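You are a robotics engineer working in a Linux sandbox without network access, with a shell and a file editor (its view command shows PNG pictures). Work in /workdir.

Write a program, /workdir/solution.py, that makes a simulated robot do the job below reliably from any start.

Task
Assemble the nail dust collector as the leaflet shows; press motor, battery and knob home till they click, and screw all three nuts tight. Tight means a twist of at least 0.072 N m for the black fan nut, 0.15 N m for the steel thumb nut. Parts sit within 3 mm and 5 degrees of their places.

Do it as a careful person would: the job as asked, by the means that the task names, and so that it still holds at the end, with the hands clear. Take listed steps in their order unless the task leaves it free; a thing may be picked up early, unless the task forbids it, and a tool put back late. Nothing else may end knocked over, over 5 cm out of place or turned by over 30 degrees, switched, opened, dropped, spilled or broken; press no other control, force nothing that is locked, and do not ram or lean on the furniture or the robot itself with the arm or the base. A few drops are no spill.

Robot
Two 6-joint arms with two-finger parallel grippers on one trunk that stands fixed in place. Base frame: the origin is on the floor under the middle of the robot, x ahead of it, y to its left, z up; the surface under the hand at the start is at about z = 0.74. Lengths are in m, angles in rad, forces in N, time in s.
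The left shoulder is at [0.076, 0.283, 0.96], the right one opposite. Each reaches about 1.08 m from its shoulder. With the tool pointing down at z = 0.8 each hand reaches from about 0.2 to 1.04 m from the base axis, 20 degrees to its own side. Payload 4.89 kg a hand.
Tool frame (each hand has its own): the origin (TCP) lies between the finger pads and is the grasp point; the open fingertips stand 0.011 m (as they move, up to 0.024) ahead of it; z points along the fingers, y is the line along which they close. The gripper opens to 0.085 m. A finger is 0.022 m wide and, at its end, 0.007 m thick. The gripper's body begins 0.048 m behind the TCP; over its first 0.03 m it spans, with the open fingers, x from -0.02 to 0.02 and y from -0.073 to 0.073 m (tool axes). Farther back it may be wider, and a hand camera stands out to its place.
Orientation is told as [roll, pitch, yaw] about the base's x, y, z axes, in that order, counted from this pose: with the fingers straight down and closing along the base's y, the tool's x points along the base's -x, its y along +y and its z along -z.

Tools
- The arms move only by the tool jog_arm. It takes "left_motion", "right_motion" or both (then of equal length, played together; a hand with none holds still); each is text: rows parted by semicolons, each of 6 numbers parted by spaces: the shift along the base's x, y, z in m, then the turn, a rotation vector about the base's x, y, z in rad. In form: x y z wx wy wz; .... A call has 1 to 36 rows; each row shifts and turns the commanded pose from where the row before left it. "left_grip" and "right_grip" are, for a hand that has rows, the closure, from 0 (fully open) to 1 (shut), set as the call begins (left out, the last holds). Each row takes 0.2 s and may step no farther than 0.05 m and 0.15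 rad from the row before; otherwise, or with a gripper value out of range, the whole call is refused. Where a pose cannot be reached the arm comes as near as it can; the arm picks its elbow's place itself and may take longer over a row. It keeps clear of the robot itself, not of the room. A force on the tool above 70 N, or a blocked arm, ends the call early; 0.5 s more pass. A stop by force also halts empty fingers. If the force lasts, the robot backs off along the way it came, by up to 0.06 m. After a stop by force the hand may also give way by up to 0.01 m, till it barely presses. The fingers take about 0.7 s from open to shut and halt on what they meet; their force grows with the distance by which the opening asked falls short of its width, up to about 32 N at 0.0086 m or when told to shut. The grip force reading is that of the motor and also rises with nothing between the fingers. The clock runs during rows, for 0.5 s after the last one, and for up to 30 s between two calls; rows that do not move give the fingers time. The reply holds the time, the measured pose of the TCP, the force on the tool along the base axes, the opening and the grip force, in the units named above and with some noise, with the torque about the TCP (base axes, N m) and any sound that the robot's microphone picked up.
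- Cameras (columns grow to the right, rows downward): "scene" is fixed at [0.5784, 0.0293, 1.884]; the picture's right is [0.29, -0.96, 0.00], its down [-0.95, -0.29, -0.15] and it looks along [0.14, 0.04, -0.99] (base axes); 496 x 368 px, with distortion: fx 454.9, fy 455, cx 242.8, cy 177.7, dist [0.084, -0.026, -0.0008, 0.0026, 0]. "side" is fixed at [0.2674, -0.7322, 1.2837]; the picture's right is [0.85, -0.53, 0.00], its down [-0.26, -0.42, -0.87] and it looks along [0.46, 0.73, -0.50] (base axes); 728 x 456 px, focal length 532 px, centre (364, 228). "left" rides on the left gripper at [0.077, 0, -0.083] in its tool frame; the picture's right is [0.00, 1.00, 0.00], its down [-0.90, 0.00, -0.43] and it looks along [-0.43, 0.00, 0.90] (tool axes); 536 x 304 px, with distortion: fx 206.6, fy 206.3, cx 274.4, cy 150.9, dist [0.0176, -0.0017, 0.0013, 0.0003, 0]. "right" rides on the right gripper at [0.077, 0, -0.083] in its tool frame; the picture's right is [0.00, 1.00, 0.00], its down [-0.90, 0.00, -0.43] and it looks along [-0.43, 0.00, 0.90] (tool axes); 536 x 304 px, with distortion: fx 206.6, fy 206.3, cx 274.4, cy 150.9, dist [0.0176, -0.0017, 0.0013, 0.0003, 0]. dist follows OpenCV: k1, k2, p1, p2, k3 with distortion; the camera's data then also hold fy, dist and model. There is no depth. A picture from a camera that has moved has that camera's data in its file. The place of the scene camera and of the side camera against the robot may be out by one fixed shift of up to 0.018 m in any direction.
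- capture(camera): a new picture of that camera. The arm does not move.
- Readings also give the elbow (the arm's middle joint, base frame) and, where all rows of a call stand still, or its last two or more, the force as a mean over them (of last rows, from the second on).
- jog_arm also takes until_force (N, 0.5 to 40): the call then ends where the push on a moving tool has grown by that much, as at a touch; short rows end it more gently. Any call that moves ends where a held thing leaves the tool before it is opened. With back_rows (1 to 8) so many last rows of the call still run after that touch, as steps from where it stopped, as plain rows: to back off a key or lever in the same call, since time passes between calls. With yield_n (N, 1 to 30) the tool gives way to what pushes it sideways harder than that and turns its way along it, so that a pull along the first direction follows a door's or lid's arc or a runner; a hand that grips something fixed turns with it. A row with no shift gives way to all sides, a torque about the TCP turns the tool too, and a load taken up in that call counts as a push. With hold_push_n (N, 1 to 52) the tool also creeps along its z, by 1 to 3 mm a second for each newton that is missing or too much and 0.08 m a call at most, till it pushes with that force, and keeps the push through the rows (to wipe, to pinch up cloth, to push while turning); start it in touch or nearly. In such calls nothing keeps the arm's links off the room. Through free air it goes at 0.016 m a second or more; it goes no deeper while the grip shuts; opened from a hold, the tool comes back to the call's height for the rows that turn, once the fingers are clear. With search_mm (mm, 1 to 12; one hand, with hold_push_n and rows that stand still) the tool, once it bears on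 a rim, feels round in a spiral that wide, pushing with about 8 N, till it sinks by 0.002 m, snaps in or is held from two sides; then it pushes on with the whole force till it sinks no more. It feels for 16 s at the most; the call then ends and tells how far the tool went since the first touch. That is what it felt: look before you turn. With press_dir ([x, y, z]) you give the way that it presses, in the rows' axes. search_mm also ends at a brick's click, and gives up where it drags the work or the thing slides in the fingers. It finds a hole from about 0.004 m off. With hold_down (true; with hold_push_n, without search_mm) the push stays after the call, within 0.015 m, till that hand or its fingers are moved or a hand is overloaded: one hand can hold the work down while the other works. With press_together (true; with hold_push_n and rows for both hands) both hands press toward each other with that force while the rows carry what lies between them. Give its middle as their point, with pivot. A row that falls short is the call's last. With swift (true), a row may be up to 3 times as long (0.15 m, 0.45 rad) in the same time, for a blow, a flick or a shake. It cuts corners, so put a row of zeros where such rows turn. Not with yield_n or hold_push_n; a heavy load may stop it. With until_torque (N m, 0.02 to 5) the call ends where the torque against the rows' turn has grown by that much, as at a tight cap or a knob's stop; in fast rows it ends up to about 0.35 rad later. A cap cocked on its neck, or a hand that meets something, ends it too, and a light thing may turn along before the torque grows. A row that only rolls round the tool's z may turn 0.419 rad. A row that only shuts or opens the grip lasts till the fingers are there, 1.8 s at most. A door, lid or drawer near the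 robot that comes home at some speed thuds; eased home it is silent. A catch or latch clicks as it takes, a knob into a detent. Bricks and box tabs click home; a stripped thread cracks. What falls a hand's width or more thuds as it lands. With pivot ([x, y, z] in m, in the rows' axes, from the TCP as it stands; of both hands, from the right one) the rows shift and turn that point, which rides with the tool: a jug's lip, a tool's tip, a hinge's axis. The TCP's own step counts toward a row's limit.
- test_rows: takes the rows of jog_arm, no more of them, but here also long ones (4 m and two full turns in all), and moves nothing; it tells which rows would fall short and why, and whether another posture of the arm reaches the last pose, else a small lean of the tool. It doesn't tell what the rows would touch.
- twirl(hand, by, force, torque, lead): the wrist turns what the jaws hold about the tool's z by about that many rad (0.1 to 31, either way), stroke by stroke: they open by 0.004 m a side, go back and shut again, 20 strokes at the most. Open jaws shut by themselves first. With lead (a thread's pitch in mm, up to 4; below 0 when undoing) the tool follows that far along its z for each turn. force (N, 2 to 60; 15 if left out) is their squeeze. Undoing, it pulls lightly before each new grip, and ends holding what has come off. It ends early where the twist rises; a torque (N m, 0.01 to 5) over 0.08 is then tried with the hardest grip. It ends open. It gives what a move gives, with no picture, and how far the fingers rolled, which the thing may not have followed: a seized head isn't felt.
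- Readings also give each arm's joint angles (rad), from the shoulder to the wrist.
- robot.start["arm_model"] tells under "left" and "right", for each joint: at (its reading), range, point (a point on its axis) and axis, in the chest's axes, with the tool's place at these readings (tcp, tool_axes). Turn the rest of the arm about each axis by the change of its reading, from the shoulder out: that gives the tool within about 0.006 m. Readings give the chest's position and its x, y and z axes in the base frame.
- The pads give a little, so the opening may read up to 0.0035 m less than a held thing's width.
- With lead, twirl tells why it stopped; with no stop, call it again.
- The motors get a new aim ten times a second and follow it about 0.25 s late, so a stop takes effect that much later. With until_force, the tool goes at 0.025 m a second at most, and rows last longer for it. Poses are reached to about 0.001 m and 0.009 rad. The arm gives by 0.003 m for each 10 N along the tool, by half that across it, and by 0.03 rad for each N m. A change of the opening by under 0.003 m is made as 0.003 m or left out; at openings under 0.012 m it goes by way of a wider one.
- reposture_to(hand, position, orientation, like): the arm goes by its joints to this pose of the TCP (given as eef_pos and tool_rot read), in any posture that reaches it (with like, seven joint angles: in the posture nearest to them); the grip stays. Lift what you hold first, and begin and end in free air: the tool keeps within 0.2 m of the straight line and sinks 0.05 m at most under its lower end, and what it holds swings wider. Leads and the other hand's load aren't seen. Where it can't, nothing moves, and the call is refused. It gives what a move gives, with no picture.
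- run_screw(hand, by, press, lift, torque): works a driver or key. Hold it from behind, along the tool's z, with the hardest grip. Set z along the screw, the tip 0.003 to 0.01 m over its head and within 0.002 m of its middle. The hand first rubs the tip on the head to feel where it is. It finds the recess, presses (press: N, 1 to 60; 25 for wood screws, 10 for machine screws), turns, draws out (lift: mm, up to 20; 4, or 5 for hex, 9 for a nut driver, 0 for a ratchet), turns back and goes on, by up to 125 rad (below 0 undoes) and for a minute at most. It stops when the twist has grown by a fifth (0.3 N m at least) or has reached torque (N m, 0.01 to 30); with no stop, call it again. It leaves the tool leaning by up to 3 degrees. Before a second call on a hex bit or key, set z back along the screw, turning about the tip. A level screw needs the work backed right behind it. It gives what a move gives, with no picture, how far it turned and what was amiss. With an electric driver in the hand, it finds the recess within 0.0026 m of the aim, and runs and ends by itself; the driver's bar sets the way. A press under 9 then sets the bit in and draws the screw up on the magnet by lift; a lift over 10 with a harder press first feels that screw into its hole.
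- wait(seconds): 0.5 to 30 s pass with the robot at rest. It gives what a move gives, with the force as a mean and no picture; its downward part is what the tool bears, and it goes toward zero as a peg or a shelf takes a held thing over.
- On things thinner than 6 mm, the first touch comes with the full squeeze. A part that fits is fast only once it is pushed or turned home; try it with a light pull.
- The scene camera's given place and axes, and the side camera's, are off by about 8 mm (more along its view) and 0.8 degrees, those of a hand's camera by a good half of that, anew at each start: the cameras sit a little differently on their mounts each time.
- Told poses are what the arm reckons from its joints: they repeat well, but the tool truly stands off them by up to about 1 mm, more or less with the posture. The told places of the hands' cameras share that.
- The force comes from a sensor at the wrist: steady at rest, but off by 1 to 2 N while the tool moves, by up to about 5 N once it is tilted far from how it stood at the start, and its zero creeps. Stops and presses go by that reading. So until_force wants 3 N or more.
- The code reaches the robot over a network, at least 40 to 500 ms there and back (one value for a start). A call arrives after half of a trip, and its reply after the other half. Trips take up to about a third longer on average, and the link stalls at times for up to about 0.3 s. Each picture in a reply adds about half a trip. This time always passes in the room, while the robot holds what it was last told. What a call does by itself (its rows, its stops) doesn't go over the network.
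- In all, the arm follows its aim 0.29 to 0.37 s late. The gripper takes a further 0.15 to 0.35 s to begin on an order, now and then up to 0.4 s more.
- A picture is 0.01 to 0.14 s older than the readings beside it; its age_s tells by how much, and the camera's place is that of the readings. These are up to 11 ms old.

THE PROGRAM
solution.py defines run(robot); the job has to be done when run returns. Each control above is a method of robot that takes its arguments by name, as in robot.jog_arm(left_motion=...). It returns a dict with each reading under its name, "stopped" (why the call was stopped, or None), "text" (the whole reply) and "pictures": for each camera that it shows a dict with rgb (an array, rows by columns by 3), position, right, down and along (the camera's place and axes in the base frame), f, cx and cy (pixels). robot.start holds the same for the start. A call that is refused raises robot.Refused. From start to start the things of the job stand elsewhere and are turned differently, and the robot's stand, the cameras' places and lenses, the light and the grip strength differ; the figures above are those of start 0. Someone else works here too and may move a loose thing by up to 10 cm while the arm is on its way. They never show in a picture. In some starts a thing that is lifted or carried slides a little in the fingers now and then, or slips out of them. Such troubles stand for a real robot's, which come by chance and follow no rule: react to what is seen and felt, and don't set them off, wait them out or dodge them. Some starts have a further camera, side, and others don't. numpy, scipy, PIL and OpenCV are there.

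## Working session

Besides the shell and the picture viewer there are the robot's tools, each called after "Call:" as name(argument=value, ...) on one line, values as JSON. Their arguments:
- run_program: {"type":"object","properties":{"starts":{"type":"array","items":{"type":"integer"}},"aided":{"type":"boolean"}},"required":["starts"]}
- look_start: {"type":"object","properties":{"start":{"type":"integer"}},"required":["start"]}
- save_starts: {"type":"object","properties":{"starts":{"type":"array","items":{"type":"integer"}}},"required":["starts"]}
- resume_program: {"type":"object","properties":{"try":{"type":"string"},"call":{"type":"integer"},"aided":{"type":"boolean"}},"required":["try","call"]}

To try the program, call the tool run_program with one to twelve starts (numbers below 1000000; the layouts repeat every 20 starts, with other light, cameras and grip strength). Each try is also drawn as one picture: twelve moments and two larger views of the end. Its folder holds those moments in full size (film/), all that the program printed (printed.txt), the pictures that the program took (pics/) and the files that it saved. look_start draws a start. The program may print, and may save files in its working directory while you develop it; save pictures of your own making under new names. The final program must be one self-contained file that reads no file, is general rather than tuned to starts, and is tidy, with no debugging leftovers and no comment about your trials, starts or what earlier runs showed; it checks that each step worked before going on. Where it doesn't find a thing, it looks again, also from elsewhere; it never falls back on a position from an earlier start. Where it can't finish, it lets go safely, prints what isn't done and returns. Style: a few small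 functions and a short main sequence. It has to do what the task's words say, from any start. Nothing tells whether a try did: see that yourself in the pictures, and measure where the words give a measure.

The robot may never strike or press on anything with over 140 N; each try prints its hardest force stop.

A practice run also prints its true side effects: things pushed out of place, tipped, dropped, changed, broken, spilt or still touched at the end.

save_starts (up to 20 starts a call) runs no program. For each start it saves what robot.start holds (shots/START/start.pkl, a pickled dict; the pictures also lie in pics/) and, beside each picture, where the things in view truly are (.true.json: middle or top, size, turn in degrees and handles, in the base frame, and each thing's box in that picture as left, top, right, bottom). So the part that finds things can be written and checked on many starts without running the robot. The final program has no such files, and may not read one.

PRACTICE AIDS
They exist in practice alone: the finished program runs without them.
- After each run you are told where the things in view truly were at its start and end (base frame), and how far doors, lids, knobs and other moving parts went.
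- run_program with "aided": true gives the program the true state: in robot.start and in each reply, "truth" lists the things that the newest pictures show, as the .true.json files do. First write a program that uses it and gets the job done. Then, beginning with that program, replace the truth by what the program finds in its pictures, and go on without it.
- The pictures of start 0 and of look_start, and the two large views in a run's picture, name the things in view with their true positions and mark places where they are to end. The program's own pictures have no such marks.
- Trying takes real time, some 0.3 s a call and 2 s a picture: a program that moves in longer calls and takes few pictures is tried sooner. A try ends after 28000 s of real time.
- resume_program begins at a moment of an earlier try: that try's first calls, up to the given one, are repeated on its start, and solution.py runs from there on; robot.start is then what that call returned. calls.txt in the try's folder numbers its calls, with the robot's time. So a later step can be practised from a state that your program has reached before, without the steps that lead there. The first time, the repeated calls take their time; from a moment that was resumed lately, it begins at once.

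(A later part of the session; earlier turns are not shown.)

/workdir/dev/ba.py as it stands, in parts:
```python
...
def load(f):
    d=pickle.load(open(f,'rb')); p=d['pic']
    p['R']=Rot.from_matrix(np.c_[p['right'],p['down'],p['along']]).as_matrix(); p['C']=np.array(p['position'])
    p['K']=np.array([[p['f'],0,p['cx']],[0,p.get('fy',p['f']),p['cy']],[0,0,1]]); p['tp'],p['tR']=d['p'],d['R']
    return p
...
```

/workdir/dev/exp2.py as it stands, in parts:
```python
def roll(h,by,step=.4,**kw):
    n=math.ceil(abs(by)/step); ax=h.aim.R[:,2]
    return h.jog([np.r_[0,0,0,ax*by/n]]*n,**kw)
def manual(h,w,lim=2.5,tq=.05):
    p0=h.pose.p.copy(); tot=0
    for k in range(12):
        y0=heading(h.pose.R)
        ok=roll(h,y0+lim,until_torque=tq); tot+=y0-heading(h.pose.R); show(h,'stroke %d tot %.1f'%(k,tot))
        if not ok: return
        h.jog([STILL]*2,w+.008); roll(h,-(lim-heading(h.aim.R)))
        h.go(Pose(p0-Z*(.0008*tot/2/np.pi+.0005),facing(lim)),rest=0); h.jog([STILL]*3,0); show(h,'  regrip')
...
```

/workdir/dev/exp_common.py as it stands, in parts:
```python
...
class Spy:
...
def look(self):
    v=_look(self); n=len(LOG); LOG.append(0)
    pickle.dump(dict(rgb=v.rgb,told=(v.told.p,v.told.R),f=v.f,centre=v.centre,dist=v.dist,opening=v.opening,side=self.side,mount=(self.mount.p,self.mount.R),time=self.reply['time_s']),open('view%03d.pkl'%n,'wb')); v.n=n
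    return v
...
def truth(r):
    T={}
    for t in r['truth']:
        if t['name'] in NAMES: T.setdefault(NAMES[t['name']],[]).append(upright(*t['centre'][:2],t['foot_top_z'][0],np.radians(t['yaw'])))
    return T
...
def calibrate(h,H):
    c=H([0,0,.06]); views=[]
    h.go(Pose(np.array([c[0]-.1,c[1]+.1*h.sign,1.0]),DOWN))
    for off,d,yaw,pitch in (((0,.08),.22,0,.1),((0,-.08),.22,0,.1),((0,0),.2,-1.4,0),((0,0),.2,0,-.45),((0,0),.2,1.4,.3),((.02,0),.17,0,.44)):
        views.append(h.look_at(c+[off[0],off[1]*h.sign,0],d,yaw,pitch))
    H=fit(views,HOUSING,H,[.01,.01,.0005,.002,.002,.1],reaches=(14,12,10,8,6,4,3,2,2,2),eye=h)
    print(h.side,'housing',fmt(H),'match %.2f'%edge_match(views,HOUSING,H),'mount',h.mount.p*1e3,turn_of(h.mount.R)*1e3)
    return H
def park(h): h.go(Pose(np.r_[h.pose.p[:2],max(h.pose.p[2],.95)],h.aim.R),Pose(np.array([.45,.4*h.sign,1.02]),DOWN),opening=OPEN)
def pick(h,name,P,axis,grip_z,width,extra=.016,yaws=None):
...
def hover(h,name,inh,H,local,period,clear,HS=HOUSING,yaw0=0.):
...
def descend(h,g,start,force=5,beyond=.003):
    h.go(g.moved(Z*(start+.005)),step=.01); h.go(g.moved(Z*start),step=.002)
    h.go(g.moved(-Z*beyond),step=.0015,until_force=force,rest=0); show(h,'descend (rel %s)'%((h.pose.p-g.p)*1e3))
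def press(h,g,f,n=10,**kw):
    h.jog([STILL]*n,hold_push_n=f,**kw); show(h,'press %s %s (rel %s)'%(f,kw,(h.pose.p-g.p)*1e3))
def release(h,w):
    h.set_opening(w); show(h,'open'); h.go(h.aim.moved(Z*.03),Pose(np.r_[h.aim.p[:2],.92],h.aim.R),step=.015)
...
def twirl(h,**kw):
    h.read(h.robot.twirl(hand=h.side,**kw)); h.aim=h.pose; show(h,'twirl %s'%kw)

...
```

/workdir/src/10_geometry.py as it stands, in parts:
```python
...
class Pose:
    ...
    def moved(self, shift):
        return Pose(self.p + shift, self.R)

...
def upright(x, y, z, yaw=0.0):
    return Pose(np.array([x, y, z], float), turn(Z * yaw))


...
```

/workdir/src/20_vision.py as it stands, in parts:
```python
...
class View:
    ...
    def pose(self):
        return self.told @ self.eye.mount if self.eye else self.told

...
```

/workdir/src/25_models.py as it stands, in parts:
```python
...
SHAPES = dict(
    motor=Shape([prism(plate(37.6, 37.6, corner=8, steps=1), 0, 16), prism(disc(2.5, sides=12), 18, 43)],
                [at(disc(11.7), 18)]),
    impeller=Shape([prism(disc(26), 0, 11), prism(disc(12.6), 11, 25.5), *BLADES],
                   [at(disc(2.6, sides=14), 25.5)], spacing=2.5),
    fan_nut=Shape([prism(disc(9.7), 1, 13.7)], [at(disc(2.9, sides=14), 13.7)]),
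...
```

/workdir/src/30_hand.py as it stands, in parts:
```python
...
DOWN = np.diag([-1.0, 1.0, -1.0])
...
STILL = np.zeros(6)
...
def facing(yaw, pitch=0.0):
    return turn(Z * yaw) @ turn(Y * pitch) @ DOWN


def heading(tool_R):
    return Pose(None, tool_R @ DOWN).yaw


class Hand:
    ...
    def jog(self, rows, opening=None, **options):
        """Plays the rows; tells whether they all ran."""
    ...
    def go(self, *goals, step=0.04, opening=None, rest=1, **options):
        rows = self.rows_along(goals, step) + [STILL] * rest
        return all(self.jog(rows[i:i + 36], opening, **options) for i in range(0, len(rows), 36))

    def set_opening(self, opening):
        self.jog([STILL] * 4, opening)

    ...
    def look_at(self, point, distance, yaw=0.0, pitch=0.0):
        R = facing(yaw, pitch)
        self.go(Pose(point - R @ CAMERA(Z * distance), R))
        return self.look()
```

View /workdir/v/a.png

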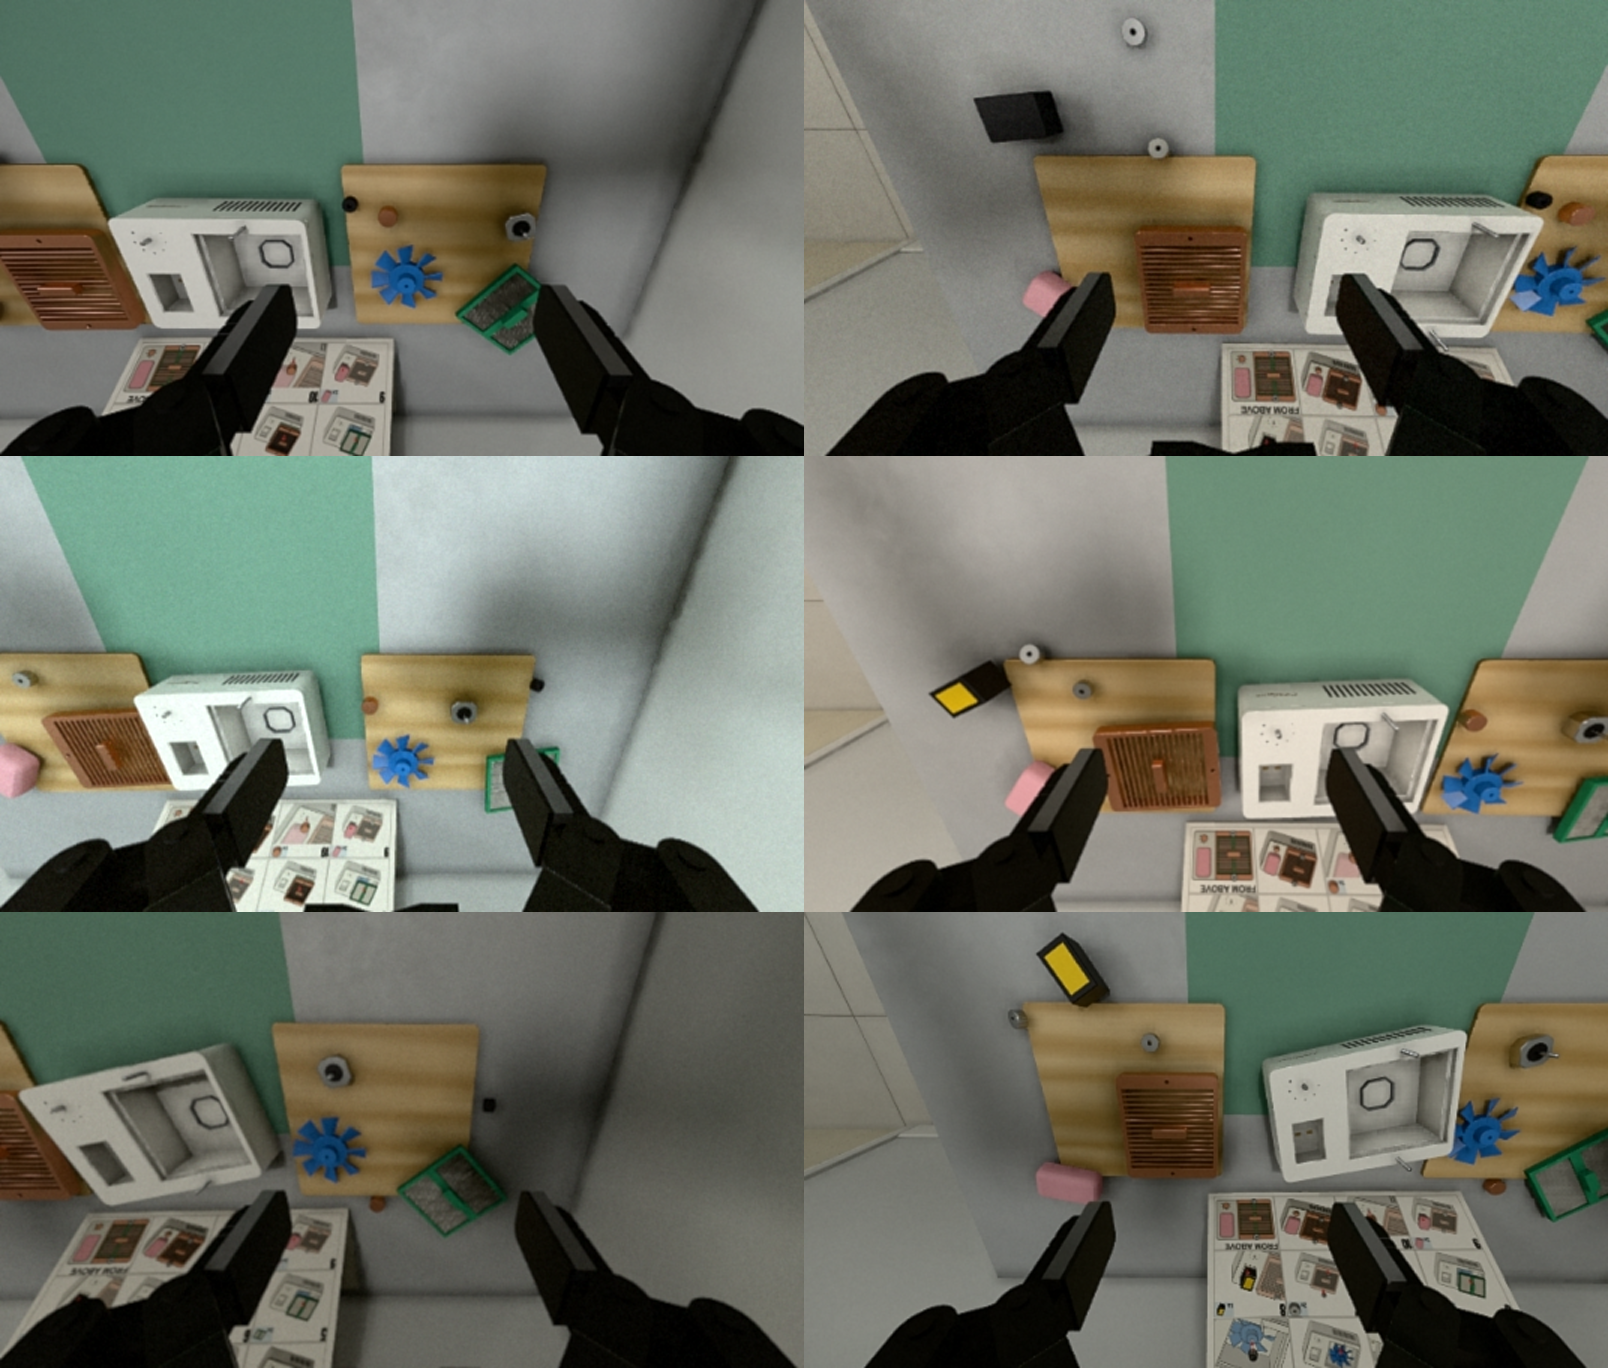

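```bash
cd /workdir && python3 - <<'E'
import json,glob
for s in (0,5,9,15):
    seen={}
    for f in glob.glob(f'shots/{s}/pics/*.true.json'):
        for t in json.load(open(f))['things']: seen[(t['name'],tuple(t['centre']))]=t
    for (n,c),t in sorted(seen.items()):
        if not any(k in n for k in ('nut','fan','pad','knob','grille','filter','battery')): print(s,n,c,t['size'],t['yaw'],t['tilt'],t['foot_top_z'])
E
cat > dev/exp3.py <<'E'

def tagged(v,tag):
    f='view%03d.pkl'%v.n; d=pickle.load(open(f,'rb')); d['tag']=tag; d['truth']=LAST[0].get('truth'); pickle.dump(d,open(f,'wb'))
def run(robot):
    robot=Spy(robot)
    L,R=Hand(robot,'left'),Hand(robot,'right'); T=truth(robot.start)
    for h in (L,R): h.go(Pose(np.array([.45,.42*h.sign,1.06]),DOWN))
    for h in (L,R):
        for x,y in ((.42,.36),(.6,.4),(.8,.36),(.8,.12),(.6,.08),(.42,.12)):
            h.go(Pose(np.array([x,y*h.sign,1.05]),facing(0,.15))); tagged(h.look(),'high')
            for k,l in truth(LAST[0]).items():
                if len(l)>=len(T.get(k,[])): T[k]=l
        H=T['housing'][0]; c=H([0,0,.06])
        for off,d,yaw,pitch in (((0,.08),.22,0,.1),((0,-.08),.22,0,.1),((0,0),.2,-1.4,0),((0,0),.2,0,-.45),((0,0),.2,1.4,.3),((.02,0),.17,0,.44)):
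            tagged(h.look_at(c+[off[0],off[1]*h.sign,0],d,yaw,pitch),'cal')
        h.go(h.aim.moved(Z*.05))
        for k in SHAPES:
            for i,P in enumerate(T[k]):
                if (P.p[1]-H.p[1])*h.sign>0:
                    for yaw,pitch in ((.9,-.25),(-.9,-.25),(0,.25)):
                        tagged(h.look_at(np.r_[P.p[:2],.76],.23,yaw,pitch),k+str(i))
        h.go(Pose(np.array([.45,.42*h.sign,1.06]),DOWN),opening=0); h.set_opening(0); print(h.side,h.reply[h.side+'_finger_force'],h.reply['time_s'])
E
./mk dev/exp3.py
```

```text
0 dust collector housing (0.727, 0.034, 0.79) [0.224, 0.164, 0.1] -105.0 0 [0.74, 0.84]
0 left dust collector parts board (0.723, 0.332, 0.744) [0.26, 0.26, 0.008] -90.0 0 [0.74, 0.748]
0 right dust collector parts board (0.723, -0.252, 0.744) [0.26, 0.26, 0.008] -90.0 0 [0.74, 0.748]
5 dust collector housing (0.672, 0.056, 0.79) [0.224, 0.164, 0.1] -91.0 0 [0.74, 0.84]
5 left dust collector parts board (0.673, 0.332, 0.744) [0.26, 0.26, 0.008] -90.0 0 [0.74, 0.748]
5 right dust collector parts board (0.673, -0.252, 0.744) [0.26, 0.26, 0.008] -90.0 0 [0.74, 0.748]
9 dust collector housing (0.707, -0.027, 0.79) [0.224, 0.164, 0.1] -87.0 0 [0.74, 0.84]
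9 left dust collector parts board (0.723, 0.282, 0.744) [0.26, 0.26, 0.008] -90.0 0 [0.74, 0.748]
9 right dust collector parts board (0.723, -0.302, 0.744) [0.26, 0.26, 0.008] -90.0 0 [0.74, 0.748]
15 dust collector housing (0.671, 0.006, 0.79) [0.224, 0.164, 0.1] -78.0 0 [0.74, 0.84]
15 left dust collector parts board (0.673, 0.282, 0.744) [0.26, 0.26, 0.008] -90.0 0 [0.74, 0.748]
15 right dust collector parts board (0.673, -0.302, 0.744) [0.26, 0.26, 0.008] -90.0 0 [0.74, 0.748]
```

Call:
run_program(starts=[20,21,22,23,24,25,26,27,28,29], aided=true)

```text
start 20: the program ran to its end; ended at 185 s after 116 calls; force stops 0; side effects: none; picture: runs/010_start20/film.png
truly, at the start (base frame, m): dust collector housing middle [0.727, 0.034, 0.79], turned -105.0 degrees; fan impeller middle [0.785, 0.264, 0.761], turned -90.0 degrees; pleated filter middle [0.863, 0.455, 0.759], turned -129.0 degrees; copper grille middle [0.763, -0.2, 0.764], turned -90.0 degrees; wrist pad middle [0.79, -0.347, 0.762], turned 149.0 degrees; fan motor middle [0.644, 0.354, 0.77], turned 28.0 degrees; black fan nut middle [0.713, 0.406, 0.755], turned 28.0 degrees; steel thumb nut middle [0.647, -0.262, 0.754], turned 31.0 degrees; steel thumb nut middle [0.606, -0.31, 0.754], turned -17.0 degrees; battery pack middle [0.578, -0.382, 0.767], turned -11.0 degrees; speed knob middle [0.649, 0.229, 0.756], turned 165.0 degrees; left dust collector parts board middle [0.723, 0.332, 0.744], turned -90.0 degrees; right dust collector parts board middle [0.723, -0.252, 0.744], turned -90.0 degrees; dust collector leaflet middle [0.967, 0.13, 0.873], turned -89.0 degrees
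truly, at the end (base frame, m): dust collector housing middle [0.727, 0.034, 0.79], turned -105.0 degrees; fan impeller middle [0.785, 0.264, 0.761], turned -90.0 degrees; pleated filter middle [0.863, 0.455, 0.759], turned -129.0 degrees; copper grille middle [0.763, -0.2, 0.764], turned -90.0 degrees; wrist pad middle [0.79, -0.347, 0.762], turned 149.0 degrees; fan motor middle [0.644, 0.354, 0.77], turned 28.0 degrees; black fan nut middle [0.713, 0.406, 0.755], turned 28.0 degrees; steel thumb nut middle [0.647, -0.262, 0.754], turned 31.0 degrees; steel thumb nut middle [0.606, -0.31, 0.754], turned -17.0 degrees; battery pack middle [0.578, -0.382, 0.767], turned -11.0 degrees; speed knob middle [0.649, 0.229, 0.756], turned 165.0 degrees; left dust collector parts board middle [0.723, 0.332, 0.744], turned -90.0 degrees; right dust collector parts board middle [0.723, -0.252, 0.744], turned -90.0 degrees
left 32.2 95.8
right 26.7 184.6

start 21: the program ran to its end; ended at 180 s after 116 calls; force stops 0; side effects: none; picture: runs/010_start21/film.png
truly, at the start (base frame, m): dust collector housing middle [0.771, 0.029, 0.79], turned -104.0 degrees; fan impeller middle [0.835, 0.264, 0.761], turned -90.0 degrees; pleated filter middle [0.912, 0.441, 0.759], turned 62.0 degrees; copper grille middle [0.813, -0.2, 0.764], turned -90.0 degrees; wrist pad middle [0.753, -0.342, 0.762], turned -79.0 degrees; fan motor middle [0.713, 0.443, 0.77], turned -23.0 degrees; black fan nut middle [0.756, 0.315, 0.755], turned -56.0 degrees; steel thumb nut middle [0.651, -0.169, 0.754], turned -78.0 degrees; steel thumb nut middle [0.498, -0.356, 0.747], turned 173.0 degrees; battery pack middle [0.625, -0.282, 0.767], turned 10.0 degrees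; speed knob middle [0.731, 0.382, 0.756], turned -144.0 degrees; left dust collector parts board middle [0.773, 0.332, 0.744], turned -90.0 degrees; right dust collector parts board middle [0.773, -0.252, 0.744], turned -90.0 degrees
truly, at the end (base frame, m): dust collector housing middle [0.771, 0.029, 0.79], turned -104.0 degrees; fan impeller middle [0.835, 0.264, 0.761], turned -90.0 degrees; pleated filter middle [0.912, 0.441, 0.759], turned 62.0 degrees; copper grille middle [0.813, -0.2, 0.764], turned -90.0 degrees; wrist pad middle [0.753, -0.342, 0.762], turned -79.0 degrees; fan motor middle [0.713, 0.443, 0.77], turned -23.0 degrees; black fan nut middle [0.756, 0.315, 0.755], turned -56.0 degrees; steel thumb nut middle [0.651, -0.169, 0.754], turned -78.0 degrees; steel thumb nut middle [0.498, -0.356, 0.747], turned 173.0 degrees; battery pack middle [0.625, -0.282, 0.767], turned 10.0 degrees; speed knob middle [0.731, 0.382, 0.756], turned -144.0 degrees
left 21.9 92.5
right 24.3 180.3

start 22: the program ran to its end; ended at 162 s after 116 calls; force stops 0; side effects: none; picture: runs/010_start22/film.png
truly, at the start (base frame, m): dust collector housing middle [0.606, -0.029, 0.79], turned -92.0 degrees; fan impeller middle [0.685, 0.214, 0.761], turned -90.0 degrees; pleated filter middle [0.668, 0.385, 0.76], turned 77.0 degrees; copper grille middle [0.663, -0.25, 0.764], turned -90.0 degrees; wrist pad middle [0.643, -0.423, 0.762], turned -157.0 degrees; fan motor middle [0.554, 0.373, 0.77], turned 135.0 degrees; black fan nut middle [0.606, 0.239, 0.755], turned 131.0 degrees; steel thumb nut middle [0.448, -0.237, 0.747], turned 0.0 degrees; steel thumb nut middle [0.456, -0.313, 0.747], turned 47.0 degrees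; battery pack middle [0.393, -0.269, 0.762], turned 176.0 degrees; speed knob middle [0.546, 0.186, 0.756], turned -170.0 degrees; left dust collector parts board middle [0.623, 0.282, 0.744], turned -90.0 degrees; right dust collector parts board middle [0.623, -0.302, 0.744], turned -90.0 degrees; dust collector leaflet middle [0.863, -0.01, 0.873], turned -90.0 degrees
truly, at the end (base frame, m): dust collector housing middle [0.606, -0.029, 0.79], turned -92.0 degrees; fan impeller middle [0.685, 0.214, 0.761], turned -90.0 degrees; pleated filter middle [0.668, 0.385, 0.76], turned 77.0 degrees; copper grille middle [0.663, -0.25, 0.764], turned -90.0 degrees; wrist pad middle [0.643, -0.423, 0.762], turned -157.0 degrees; fan motor middle [0.554, 0.373, 0.77], turned 135.0 degrees; black fan nut middle [0.606, 0.239, 0.755], turned 131.0 degrees; steel thumb nut middle [0.448, -0.237, 0.747], turned 0.0 degrees; steel thumb nut middle [0.456, -0.313, 0.747], turned 47.0 degrees; battery pack middle [0.393, -0.269, 0.762], turned 176.0 degrees; speed knob middle [0.546, 0.186, 0.756], turned -170.0 degrees; right dust collector parts board middle [0.623, -0.302, 0.744], turned -90.0 degrees; left dust collector parts board middle [0.623, 0.282, 0.744], turned -90.0 degrees
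left 30.8 83.5
right 31.2 162.0

start 23: the program ran to its end; ended at 173 s after 116 calls; force stops 0; side effects: none; picture: runs/010_start23/film.png
truly, at the start (base frame, m): dust collector housing middle [0.66, 0.077, 0.79], turned -84.0 degrees; fan impeller middle [0.735, 0.314, 0.761], turned -90.0 degrees; pleated filter middle [0.764, 0.461, 0.76], turned -70.0 degrees; copper grille middle [0.713, -0.15, 0.764], turned -90.0 degrees; wrist pad middle [0.742, -0.306, 0.762], turned 96.0 degrees; fan motor middle [0.593, 0.267, 0.77], turned 100.0 degrees; black fan nut middle [0.613, 0.434, 0.755], turned -179.0 degrees; steel thumb nut middle [0.59, -0.158, 0.754], turned 176.0 degrees; steel thumb nut middle [0.47, -0.229, 0.747], turned 97.0 degrees; battery pack middle [0.52, -0.169, 0.767], turned -64.0 degrees; speed knob middle [0.601, 0.517, 0.754], turned 39.0 degrees; left dust collector parts board middle [0.673, 0.382, 0.744], turned -90.0 degrees; right dust collector parts board middle [0.673, -0.202, 0.744], turned -90.0 degrees
truly, at the end (base frame, m): dust collector housing middle [0.66, 0.077, 0.79], turned -84.0 degrees; fan impeller middle [0.735, 0.314, 0.761], turned -90.0 degrees; pleated filter middle [0.764, 0.461, 0.76], turned -70.0 degrees; copper grille middle [0.713, -0.15, 0.764], turned -90.0 degrees; wrist pad middle [0.742, -0.306, 0.762], turned 96.0 degrees; fan motor middle [0.593, 0.267, 0.77], turned 100.0 degrees; black fan nut middle [0.613, 0.434, 0.755], turned -179.0 degrees; steel thumb nut middle [0.59, -0.158, 0.754], turned 176.0 degrees; steel thumb nut middle [0.47, -0.229, 0.747], turned 97.0 degrees; battery pack middle [0.52, -0.169, 0.767], turned -64.0 degrees; speed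 knob middle [0.601, 0.517, 0.754], turned 39.0 degrees; left dust collector parts board middle [0.673, 0.382, 0.744], turned -90.0 degrees; right dust collector parts board middle [0.673, -0.202, 0.744], turned -90.0 degrees
left 21.4 89.3
right 23.7 173.3

start 24: the program ran to its end; ended at 167 s after 116 calls; force stops 0; side effects: none; picture: runs/010_start24/film.png
truly, at the start (base frame, m): dust collector housing middle [0.599, -0.005, 0.79], turned -89.0 degrees; fan impeller middle [0.685, 0.214, 0.761], turned -90.0 degrees; pleated filter middle [0.762, 0.371, 0.759], turned -139.0 degrees; copper grille middle [0.663, -0.25, 0.764], turned -90.0 degrees; wrist pad middle [0.642, -0.419, 0.762], turned 161.0 degrees; fan motor middle [0.54, 0.375, 0.77], turned 83.0 degrees; black fan nut middle [0.589, 0.222, 0.755], turned -21.0 degrees; steel thumb nut middle [0.532, -0.329, 0.754], turned -50.0 degrees; steel thumb nut middle [0.439, -0.29, 0.747], turned 0.0 degrees; battery pack middle [0.538, -0.22, 0.77], turned 10.0 degrees; speed knob middle [0.614, 0.341, 0.756], turned 13.0 degrees; left dust collector parts board middle [0.623, 0.282, 0.744], turned -90.0 degrees; right dust collector parts board middle [0.623, -0.302, 0.744], turned -90.0 degrees; dust collector leaflet middle [0.876, -0.025, 0.873], turned -90.0 degrees
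truly, at the end (base frame, m): dust collector housing middle [0.599, -0.005, 0.79], turned -89.0 degrees; fan impeller middle [0.685, 0.214, 0.761], turned -90.0 degrees; pleated filter middle [0.762, 0.371, 0.759], turned -139.0 degrees; copper grille middle [0.663, -0.25, 0.764], turned -90.0 degrees; wrist pad middle [0.642, -0.419, 0.762], turned 161.0 degrees; fan motor middle [0.54, 0.375, 0.77], turned 83.0 degrees; black fan nut middle [0.589, 0.222, 0.755], turned -21.0 degrees; steel thumb nut middle [0.532, -0.329, 0.754], turned -50.0 degrees; steel thumb nut middle [0.439, -0.29, 0.747], turned 0.0 degrees; battery pack middle [0.538, -0.22, 0.77], turned 10.0 degrees; speed knob middle [0.614, 0.341, 0.756], turned 13.0 degrees; right dust collector parts board middle [0.623, -0.302, 0.744], turned -90.0 degrees; left dust collector parts board middle [0.623, 0.282, 0.744], turned -90.0 degrees
left 24.2 86.1
right 24.3 166.6

start 25: the program ran to its end; ended at 190 s after 116 calls; force stops 0; side effects: none; picture: runs/010_start25/film.png
truly, at the start (base frame, m): dust collector housing middle [0.672, 0.056, 0.79], turned -91.0 degrees; fan impeller middle [0.71, 0.284, 0.761], turned 2.0 degrees; pleated filter middle [0.773, 0.447, 0.76], turned 49.0 degrees; copper grille middle [0.713, -0.2, 0.764], turned -90.0 degrees; wrist pad middle [0.747, -0.385, 0.762], turned 144.0 degrees; fan motor middle [0.623, 0.435, 0.77], turned -76.0 degrees; black fan nut middle [0.593, 0.211, 0.755], turned -99.0 degrees; steel thumb nut middle [0.421, -0.249, 0.747], turned 55.0 degrees; steel thumb nut middle [0.535, -0.233, 0.751], turned -76.0 degrees; battery pack middle [0.499, -0.374, 0.759], turned 6.0 degrees; speed knob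 middle [0.61, 0.26, 0.756], turned -90.0 degrees; left dust collector parts board middle [0.673, 0.332, 0.744], turned -90.0 degrees; right dust collector parts board middle [0.673, -0.252, 0.744], turned -90.0 degrees
truly, at the end (base frame, m): dust collector housing middle [0.672, 0.056, 0.79], turned -91.0 degrees; fan impeller middle [0.71, 0.284, 0.761], turned 2.0 degrees; pleated filter middle [0.773, 0.447, 0.76], turned 49.0 degrees; copper grille middle [0.713, -0.2, 0.764], turned -90.0 degrees; wrist pad middle [0.747, -0.385, 0.762], turned 144.0 degrees; fan motor middle [0.623, 0.435, 0.77], turned -76.0 degrees; black fan nut middle [0.593, 0.211, 0.755], turned -99.0 degrees; steel thumb nut middle [0.421, -0.249, 0.747], turned 55.0 degrees; steel thumb nut middle [0.535, -0.233, 0.751], turned -76.0 degrees; battery pack middle [0.499, -0.374, 0.759], turned 6.0 degrees; speed knob middle [0.61, 0.26, 0.756], turned -90.0 degrees; left dust collector parts board middle [0.673, 0.332, 0.744], turned -90.0 degrees; right dust collector parts board middle [0.673, -0.252, 0.744], turned -90.0 degrees
left 25.1 97.1
right 25.2 190.1

start 26: the program ran to its end; ended at 184 s after 116 calls; force stops 0; side effects: none; picture: runs/010_start26/film.png
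truly, at the start (base frame, m): dust collector housing middle [0.648, -0.026, 0.79], turned -92.0 degrees; fan impeller middle [0.723, 0.21, 0.761], turned -89.0 degrees; pleated filter middle [0.732, 0.381, 0.76], turned -131.0 degrees; copper grille middle [0.713, -0.25, 0.764], turned -90.0 degrees; wrist pad middle [0.76, -0.438, 0.762], turned 146.0 degrees; fan motor middle [0.604, 0.284, 0.77], turned -12.0 degrees; black fan nut middle [0.626, 0.149, 0.755], turned -12.0 degrees; steel thumb nut middle [0.417, -0.239, 0.747], turned 93.0 degrees; steel thumb nut middle [0.465, -0.228, 0.747], turned 65.0 degrees; battery pack middle [0.571, -0.456, 0.766], turned 83.0 degrees; speed knob middle [0.573, 0.401, 0.756], turned -77.0 degrees; right dust collector parts board middle [0.673, -0.302, 0.744], turned -90.0 degrees; left dust collector parts board middle [0.66, 0.277, 0.744], turned -89.0 degrees; dust collector leaflet middle [0.926, -0.018, 0.873], turned -89.0 degrees
truly, at the end (base frame, m): dust collector housing middle [0.648, -0.026, 0.79], turned -92.0 degrees; fan impeller middle [0.723, 0.21, 0.761], turned -89.0 degrees; pleated filter middle [0.732, 0.381, 0.76], turned -131.0 degrees; copper grille middle [0.713, -0.25, 0.764], turned -90.0 degrees; wrist pad middle [0.76, -0.438, 0.762], turned 146.0 degrees; fan motor middle [0.604, 0.284, 0.77], turned -12.0 degrees; black fan nut middle [0.626, 0.149, 0.755], turned -12.0 degrees; steel thumb nut middle [0.417, -0.239, 0.747], turned 93.0 degrees; steel thumb nut middle [0.465, -0.228, 0.747], turned 65.0 degrees; battery pack middle [0.571, -0.456, 0.766], turned 83.0 degrees; speed knob middle [0.573, 0.401, 0.756], turned -77.0 degrees; right dust collector parts board middle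 [0.673, -0.302, 0.744], turned -90.0 degrees; left dust collector parts board middle [0.66, 0.277, 0.744], turned -89.0 degrees
left 32.6 93.9
right 34.7 184.1

start 27: the program ran to its end; ended at 168 s after 116 calls; force stops 0; side effects: none; picture: runs/010_start27/film.png
truly, at the start (base frame, m): dust collector housing middle [0.631, 0.0, 0.79], turned -81.0 degrees; fan impeller middle [0.678, 0.21, 0.761], turned -90.0 degrees; pleated filter middle [0.747, 0.386, 0.76], turned -29.0 degrees; copper grille middle [0.663, -0.25, 0.764], turned -90.0 degrees; wrist pad middle [0.728, -0.442, 0.761], turned -27.0 degrees; fan motor middle [0.541, 0.423, 0.767], turned -9.0 degrees; black fan nut middle [0.603, 0.377, 0.755], turned -53.0 degrees; steel thumb nut middle [0.533, -0.291, 0.754], turned 13.0 degrees; steel thumb nut middle [0.485, -0.288, 0.751], turned -121.0 degrees; battery pack middle [0.436, -0.454, 0.762], turned 43.0 degrees; speed knob middle [0.576, 0.225, 0.756], turned 131.0 degrees; left dust collector parts board middle [0.616, 0.278, 0.744], turned -90.0 degrees; right dust collector parts board middle [0.623, -0.302, 0.744], turned -90.0 degrees; dust collector leaflet middle [0.87, -0.005, 0.873], turned -92.0 degrees
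truly, at the end (base frame, m): dust collector housing middle [0.631, 0.0, 0.79], turned -81.0 degrees; fan impeller middle [0.678, 0.21, 0.761], turned -90.0 degrees; pleated filter middle [0.747, 0.386, 0.76], turned -29.0 degrees; copper grille middle [0.663, -0.25, 0.764], turned -90.0 degrees; wrist pad middle [0.728, -0.442, 0.761], turned -27.0 degrees; fan motor middle [0.541, 0.423, 0.767], turned -9.0 degrees; black fan nut middle [0.603, 0.377, 0.755], turned -53.0 degrees; steel thumb nut middle [0.533, -0.291, 0.754], turned 13.0 degrees; steel thumb nut middle [0.485, -0.288, 0.751], turned -121.0 degrees; battery pack middle [0.436, -0.454, 0.762], turned 43.0 degrees; speed knob middle [0.576, 0.225, 0.756], turned 131.0 degrees; right dust collector parts board middle [0.623, -0.302, 0.744], turned -90.0 degrees; left dust collector parts board middle [0.616, 0.278, 0.744], turned -90.0 degrees
left 17.3 87.0
right 18.3 168.4

start 28: the program ran to its end; ended at 172 s after 116 calls; force stops 0; side effects: none; picture: runs/010_start28/film.png
truly, at the start (base frame, m): dust collector housing middle [0.625, -0.013, 0.79], turned -87.0 degrees; fan impeller middle [0.664, 0.186, 0.761], turned -67.0 degrees; pleated filter middle [0.682, 0.36, 0.76], turned -116.0 degrees; copper grille middle [0.646, -0.243, 0.764], turned -89.0 degrees; wrist pad middle [0.659, -0.4, 0.762], turned 15.0 degrees; fan motor middle [0.539, 0.329, 0.77], turned -111.0 degrees; black fan nut middle [0.561, 0.252, 0.755], turned -30.0 degrees; steel thumb nut middle [0.433, -0.335, 0.747], turned 145.0 degrees; steel thumb nut middle [0.491, -0.306, 0.754], turned 150.0 degrees; battery pack middle [0.456, -0.394, 0.767], turned 88.0 degrees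; speed knob middle [0.541, 0.208, 0.756], turned -89.0 degrees; right dust collector parts board middle [0.606, -0.296, 0.744], turned -89.0 degrees; left dust collector parts board middle [0.616, 0.279, 0.744], turned -89.0 degrees; dust collector leaflet middle [0.872, -0.1, 0.873], turned -90.0 degrees
truly, at the end (base frame, m): dust collector housing middle [0.625, -0.013, 0.79], turned -87.0 degrees; fan impeller middle [0.664, 0.186, 0.761], turned -67.0 degrees; pleated filter middle [0.682, 0.36, 0.76], turned -116.0 degrees; copper grille middle [0.646, -0.243, 0.764], turned -89.0 degrees; wrist pad middle [0.659, -0.4, 0.762], turned 15.0 degrees; fan motor middle [0.539, 0.329, 0.77], turned -111.0 degrees; black fan nut middle [0.561, 0.252, 0.755], turned -30.0 degrees; steel thumb nut middle [0.433, -0.335, 0.747], turned 145.0 degrees; steel thumb nut middle [0.491, -0.306, 0.754], turned 150.0 degrees; battery pack middle [0.456, -0.394, 0.767], turned 88.0 degrees; speed knob middle [0.541, 0.208, 0.756], turned -89.0 degrees; right dust collector parts board middle [0.606, -0.296, 0.744], turned -89.0 degrees; left dust collector parts board middle [0.616, 0.279, 0.744], turned -89.0 degrees
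left 33.6 88.1
right 33.2 171.5

start 29: the program ran to its end; ended at 160 s after 116 calls; force stops 0; side effects: none; picture: runs/010_start29/film.png
truly, at the start (base frame, m): dust collector housing middle [0.707, -0.027, 0.79], turned -87.0 degrees; fan impeller middle [0.785, 0.214, 0.761], turned -90.0 degrees; pleated filter middle [0.827, 0.422, 0.759], turned -85.0 degrees; copper grille middle [0.754, -0.248, 0.764], turned -177.0 degrees; wrist pad middle [0.795, -0.435, 0.762], turned -128.0 degrees; fan motor middle [0.682, 0.309, 0.77], turned -178.0 degrees; black fan nut middle [0.64, 0.419, 0.751], turned -43.0 degrees; steel thumb nut middle [0.63, -0.337, 0.754], turned 138.0 degrees; steel thumb nut middle [0.585, -0.391, 0.751], turned 49.0 degrees; battery pack middle [0.623, -0.465, 0.766], turned 27.0 degrees; speed knob middle [0.674, 0.163, 0.756], turned -95.0 degrees; right dust collector parts board middle [0.723, -0.302, 0.744], turned -90.0 degrees; left dust collector parts board middle [0.723, 0.282, 0.744], turned -90.0 degrees
truly, at the end (base frame, m): dust collector housing middle [0.707, -0.027, 0.79], turned -87.0 degrees; fan impeller middle [0.785, 0.214, 0.761], turned -90.0 degrees; pleated filter middle [0.827, 0.422, 0.759], turned -85.0 degrees; copper grille middle [0.754, -0.248, 0.764], turned -177.0 degrees; wrist pad middle [0.795, -0.435, 0.762], turned -128.0 degrees; fan motor middle [0.682, 0.309, 0.77], turned -178.0 degrees; black fan nut middle [0.64, 0.419, 0.751], turned -43.0 degrees; steel thumb nut middle [0.63, -0.337, 0.754], turned 138.0 degrees; steel thumb nut middle [0.585, -0.391, 0.751], turned 49.0 degrees; battery pack middle [0.623, -0.465, 0.766], turned 27.0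 degrees; speed knob middle [0.674, 0.163, 0.756], turned -95.0 degrees; right dust collector parts board middle [0.723, -0.302, 0.744], turned -90.0 degrees; left dust collector parts board middle [0.723, 0.282, 0.744], turned -90.0 degrees
left 20.2 80.4
right 20.9 160.4
```

```bash
cd /workdir && cat > dev/exp4.py <<'E'

def curve(h,w,n,step):
    h.set_opening(w+.008); roll(h,-(1.5-heading(h.aim.R))); t0=h.reply[h.side+'_wrist_torque'][2]; h.set_opening(0); out=[]
    for k in range(n):
        h.jog([np.r_[0,0,0,h.aim.R[:,2]*step],STILL]); out.append(round(100*h.reply[h.side+'_wrist_torque'][2]))
    print('curve zero',t0,'ff',h.reply[h.side+'_finger_force'],out)
def run(robot):
    robot=Spy(robot)
    L,R=Hand(robot,'left'),Hand(robot,'right'); T=truth(robot.start)
    park(L); HR=calibrate(R,T['housing'][0])
    inh=pick(R,'grille',T['grille'][0],(0,np.pi),.022,.0145); print('ff',R.reply['right_finger_force'])
    loc=upright(-.042,0,.070); g=hover(R,'grille',inh,HR,loc,np.pi,.045,yaw0=1.5)
    descend(R,g,.033); release(R,.026)
    P=min(T['thumb_nut'],key=lambda P:abs(P.p[2]-.748))
    inh=pick(R,'thumb_nut',P,None,.002,.024); print('ff',R.reply['right_finger_force'])
    loc=upright(-.042,-.073,.090); g=hover(R,'thumb_nut',inh,HR,loc,0,.04,yaw0=2.4)
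    descend(R,g,.014,beyond=.003)
    if R.pose.p[2]-g.p[2]>.006: press(R,g,5,search_mm=3)
    press(R,g,4); print(R.reply['text']); manual(R,.024,tq=.08)
    curve(R,.024,20,.06)
    twirl(R,by=3,force=60,torque=0.3); print(R.reply['text'][-200:])
    curve(R,.024,12,.04)
    release(R,.036)
E
./mk dev/exp4.py
```

```text
(no output)
```

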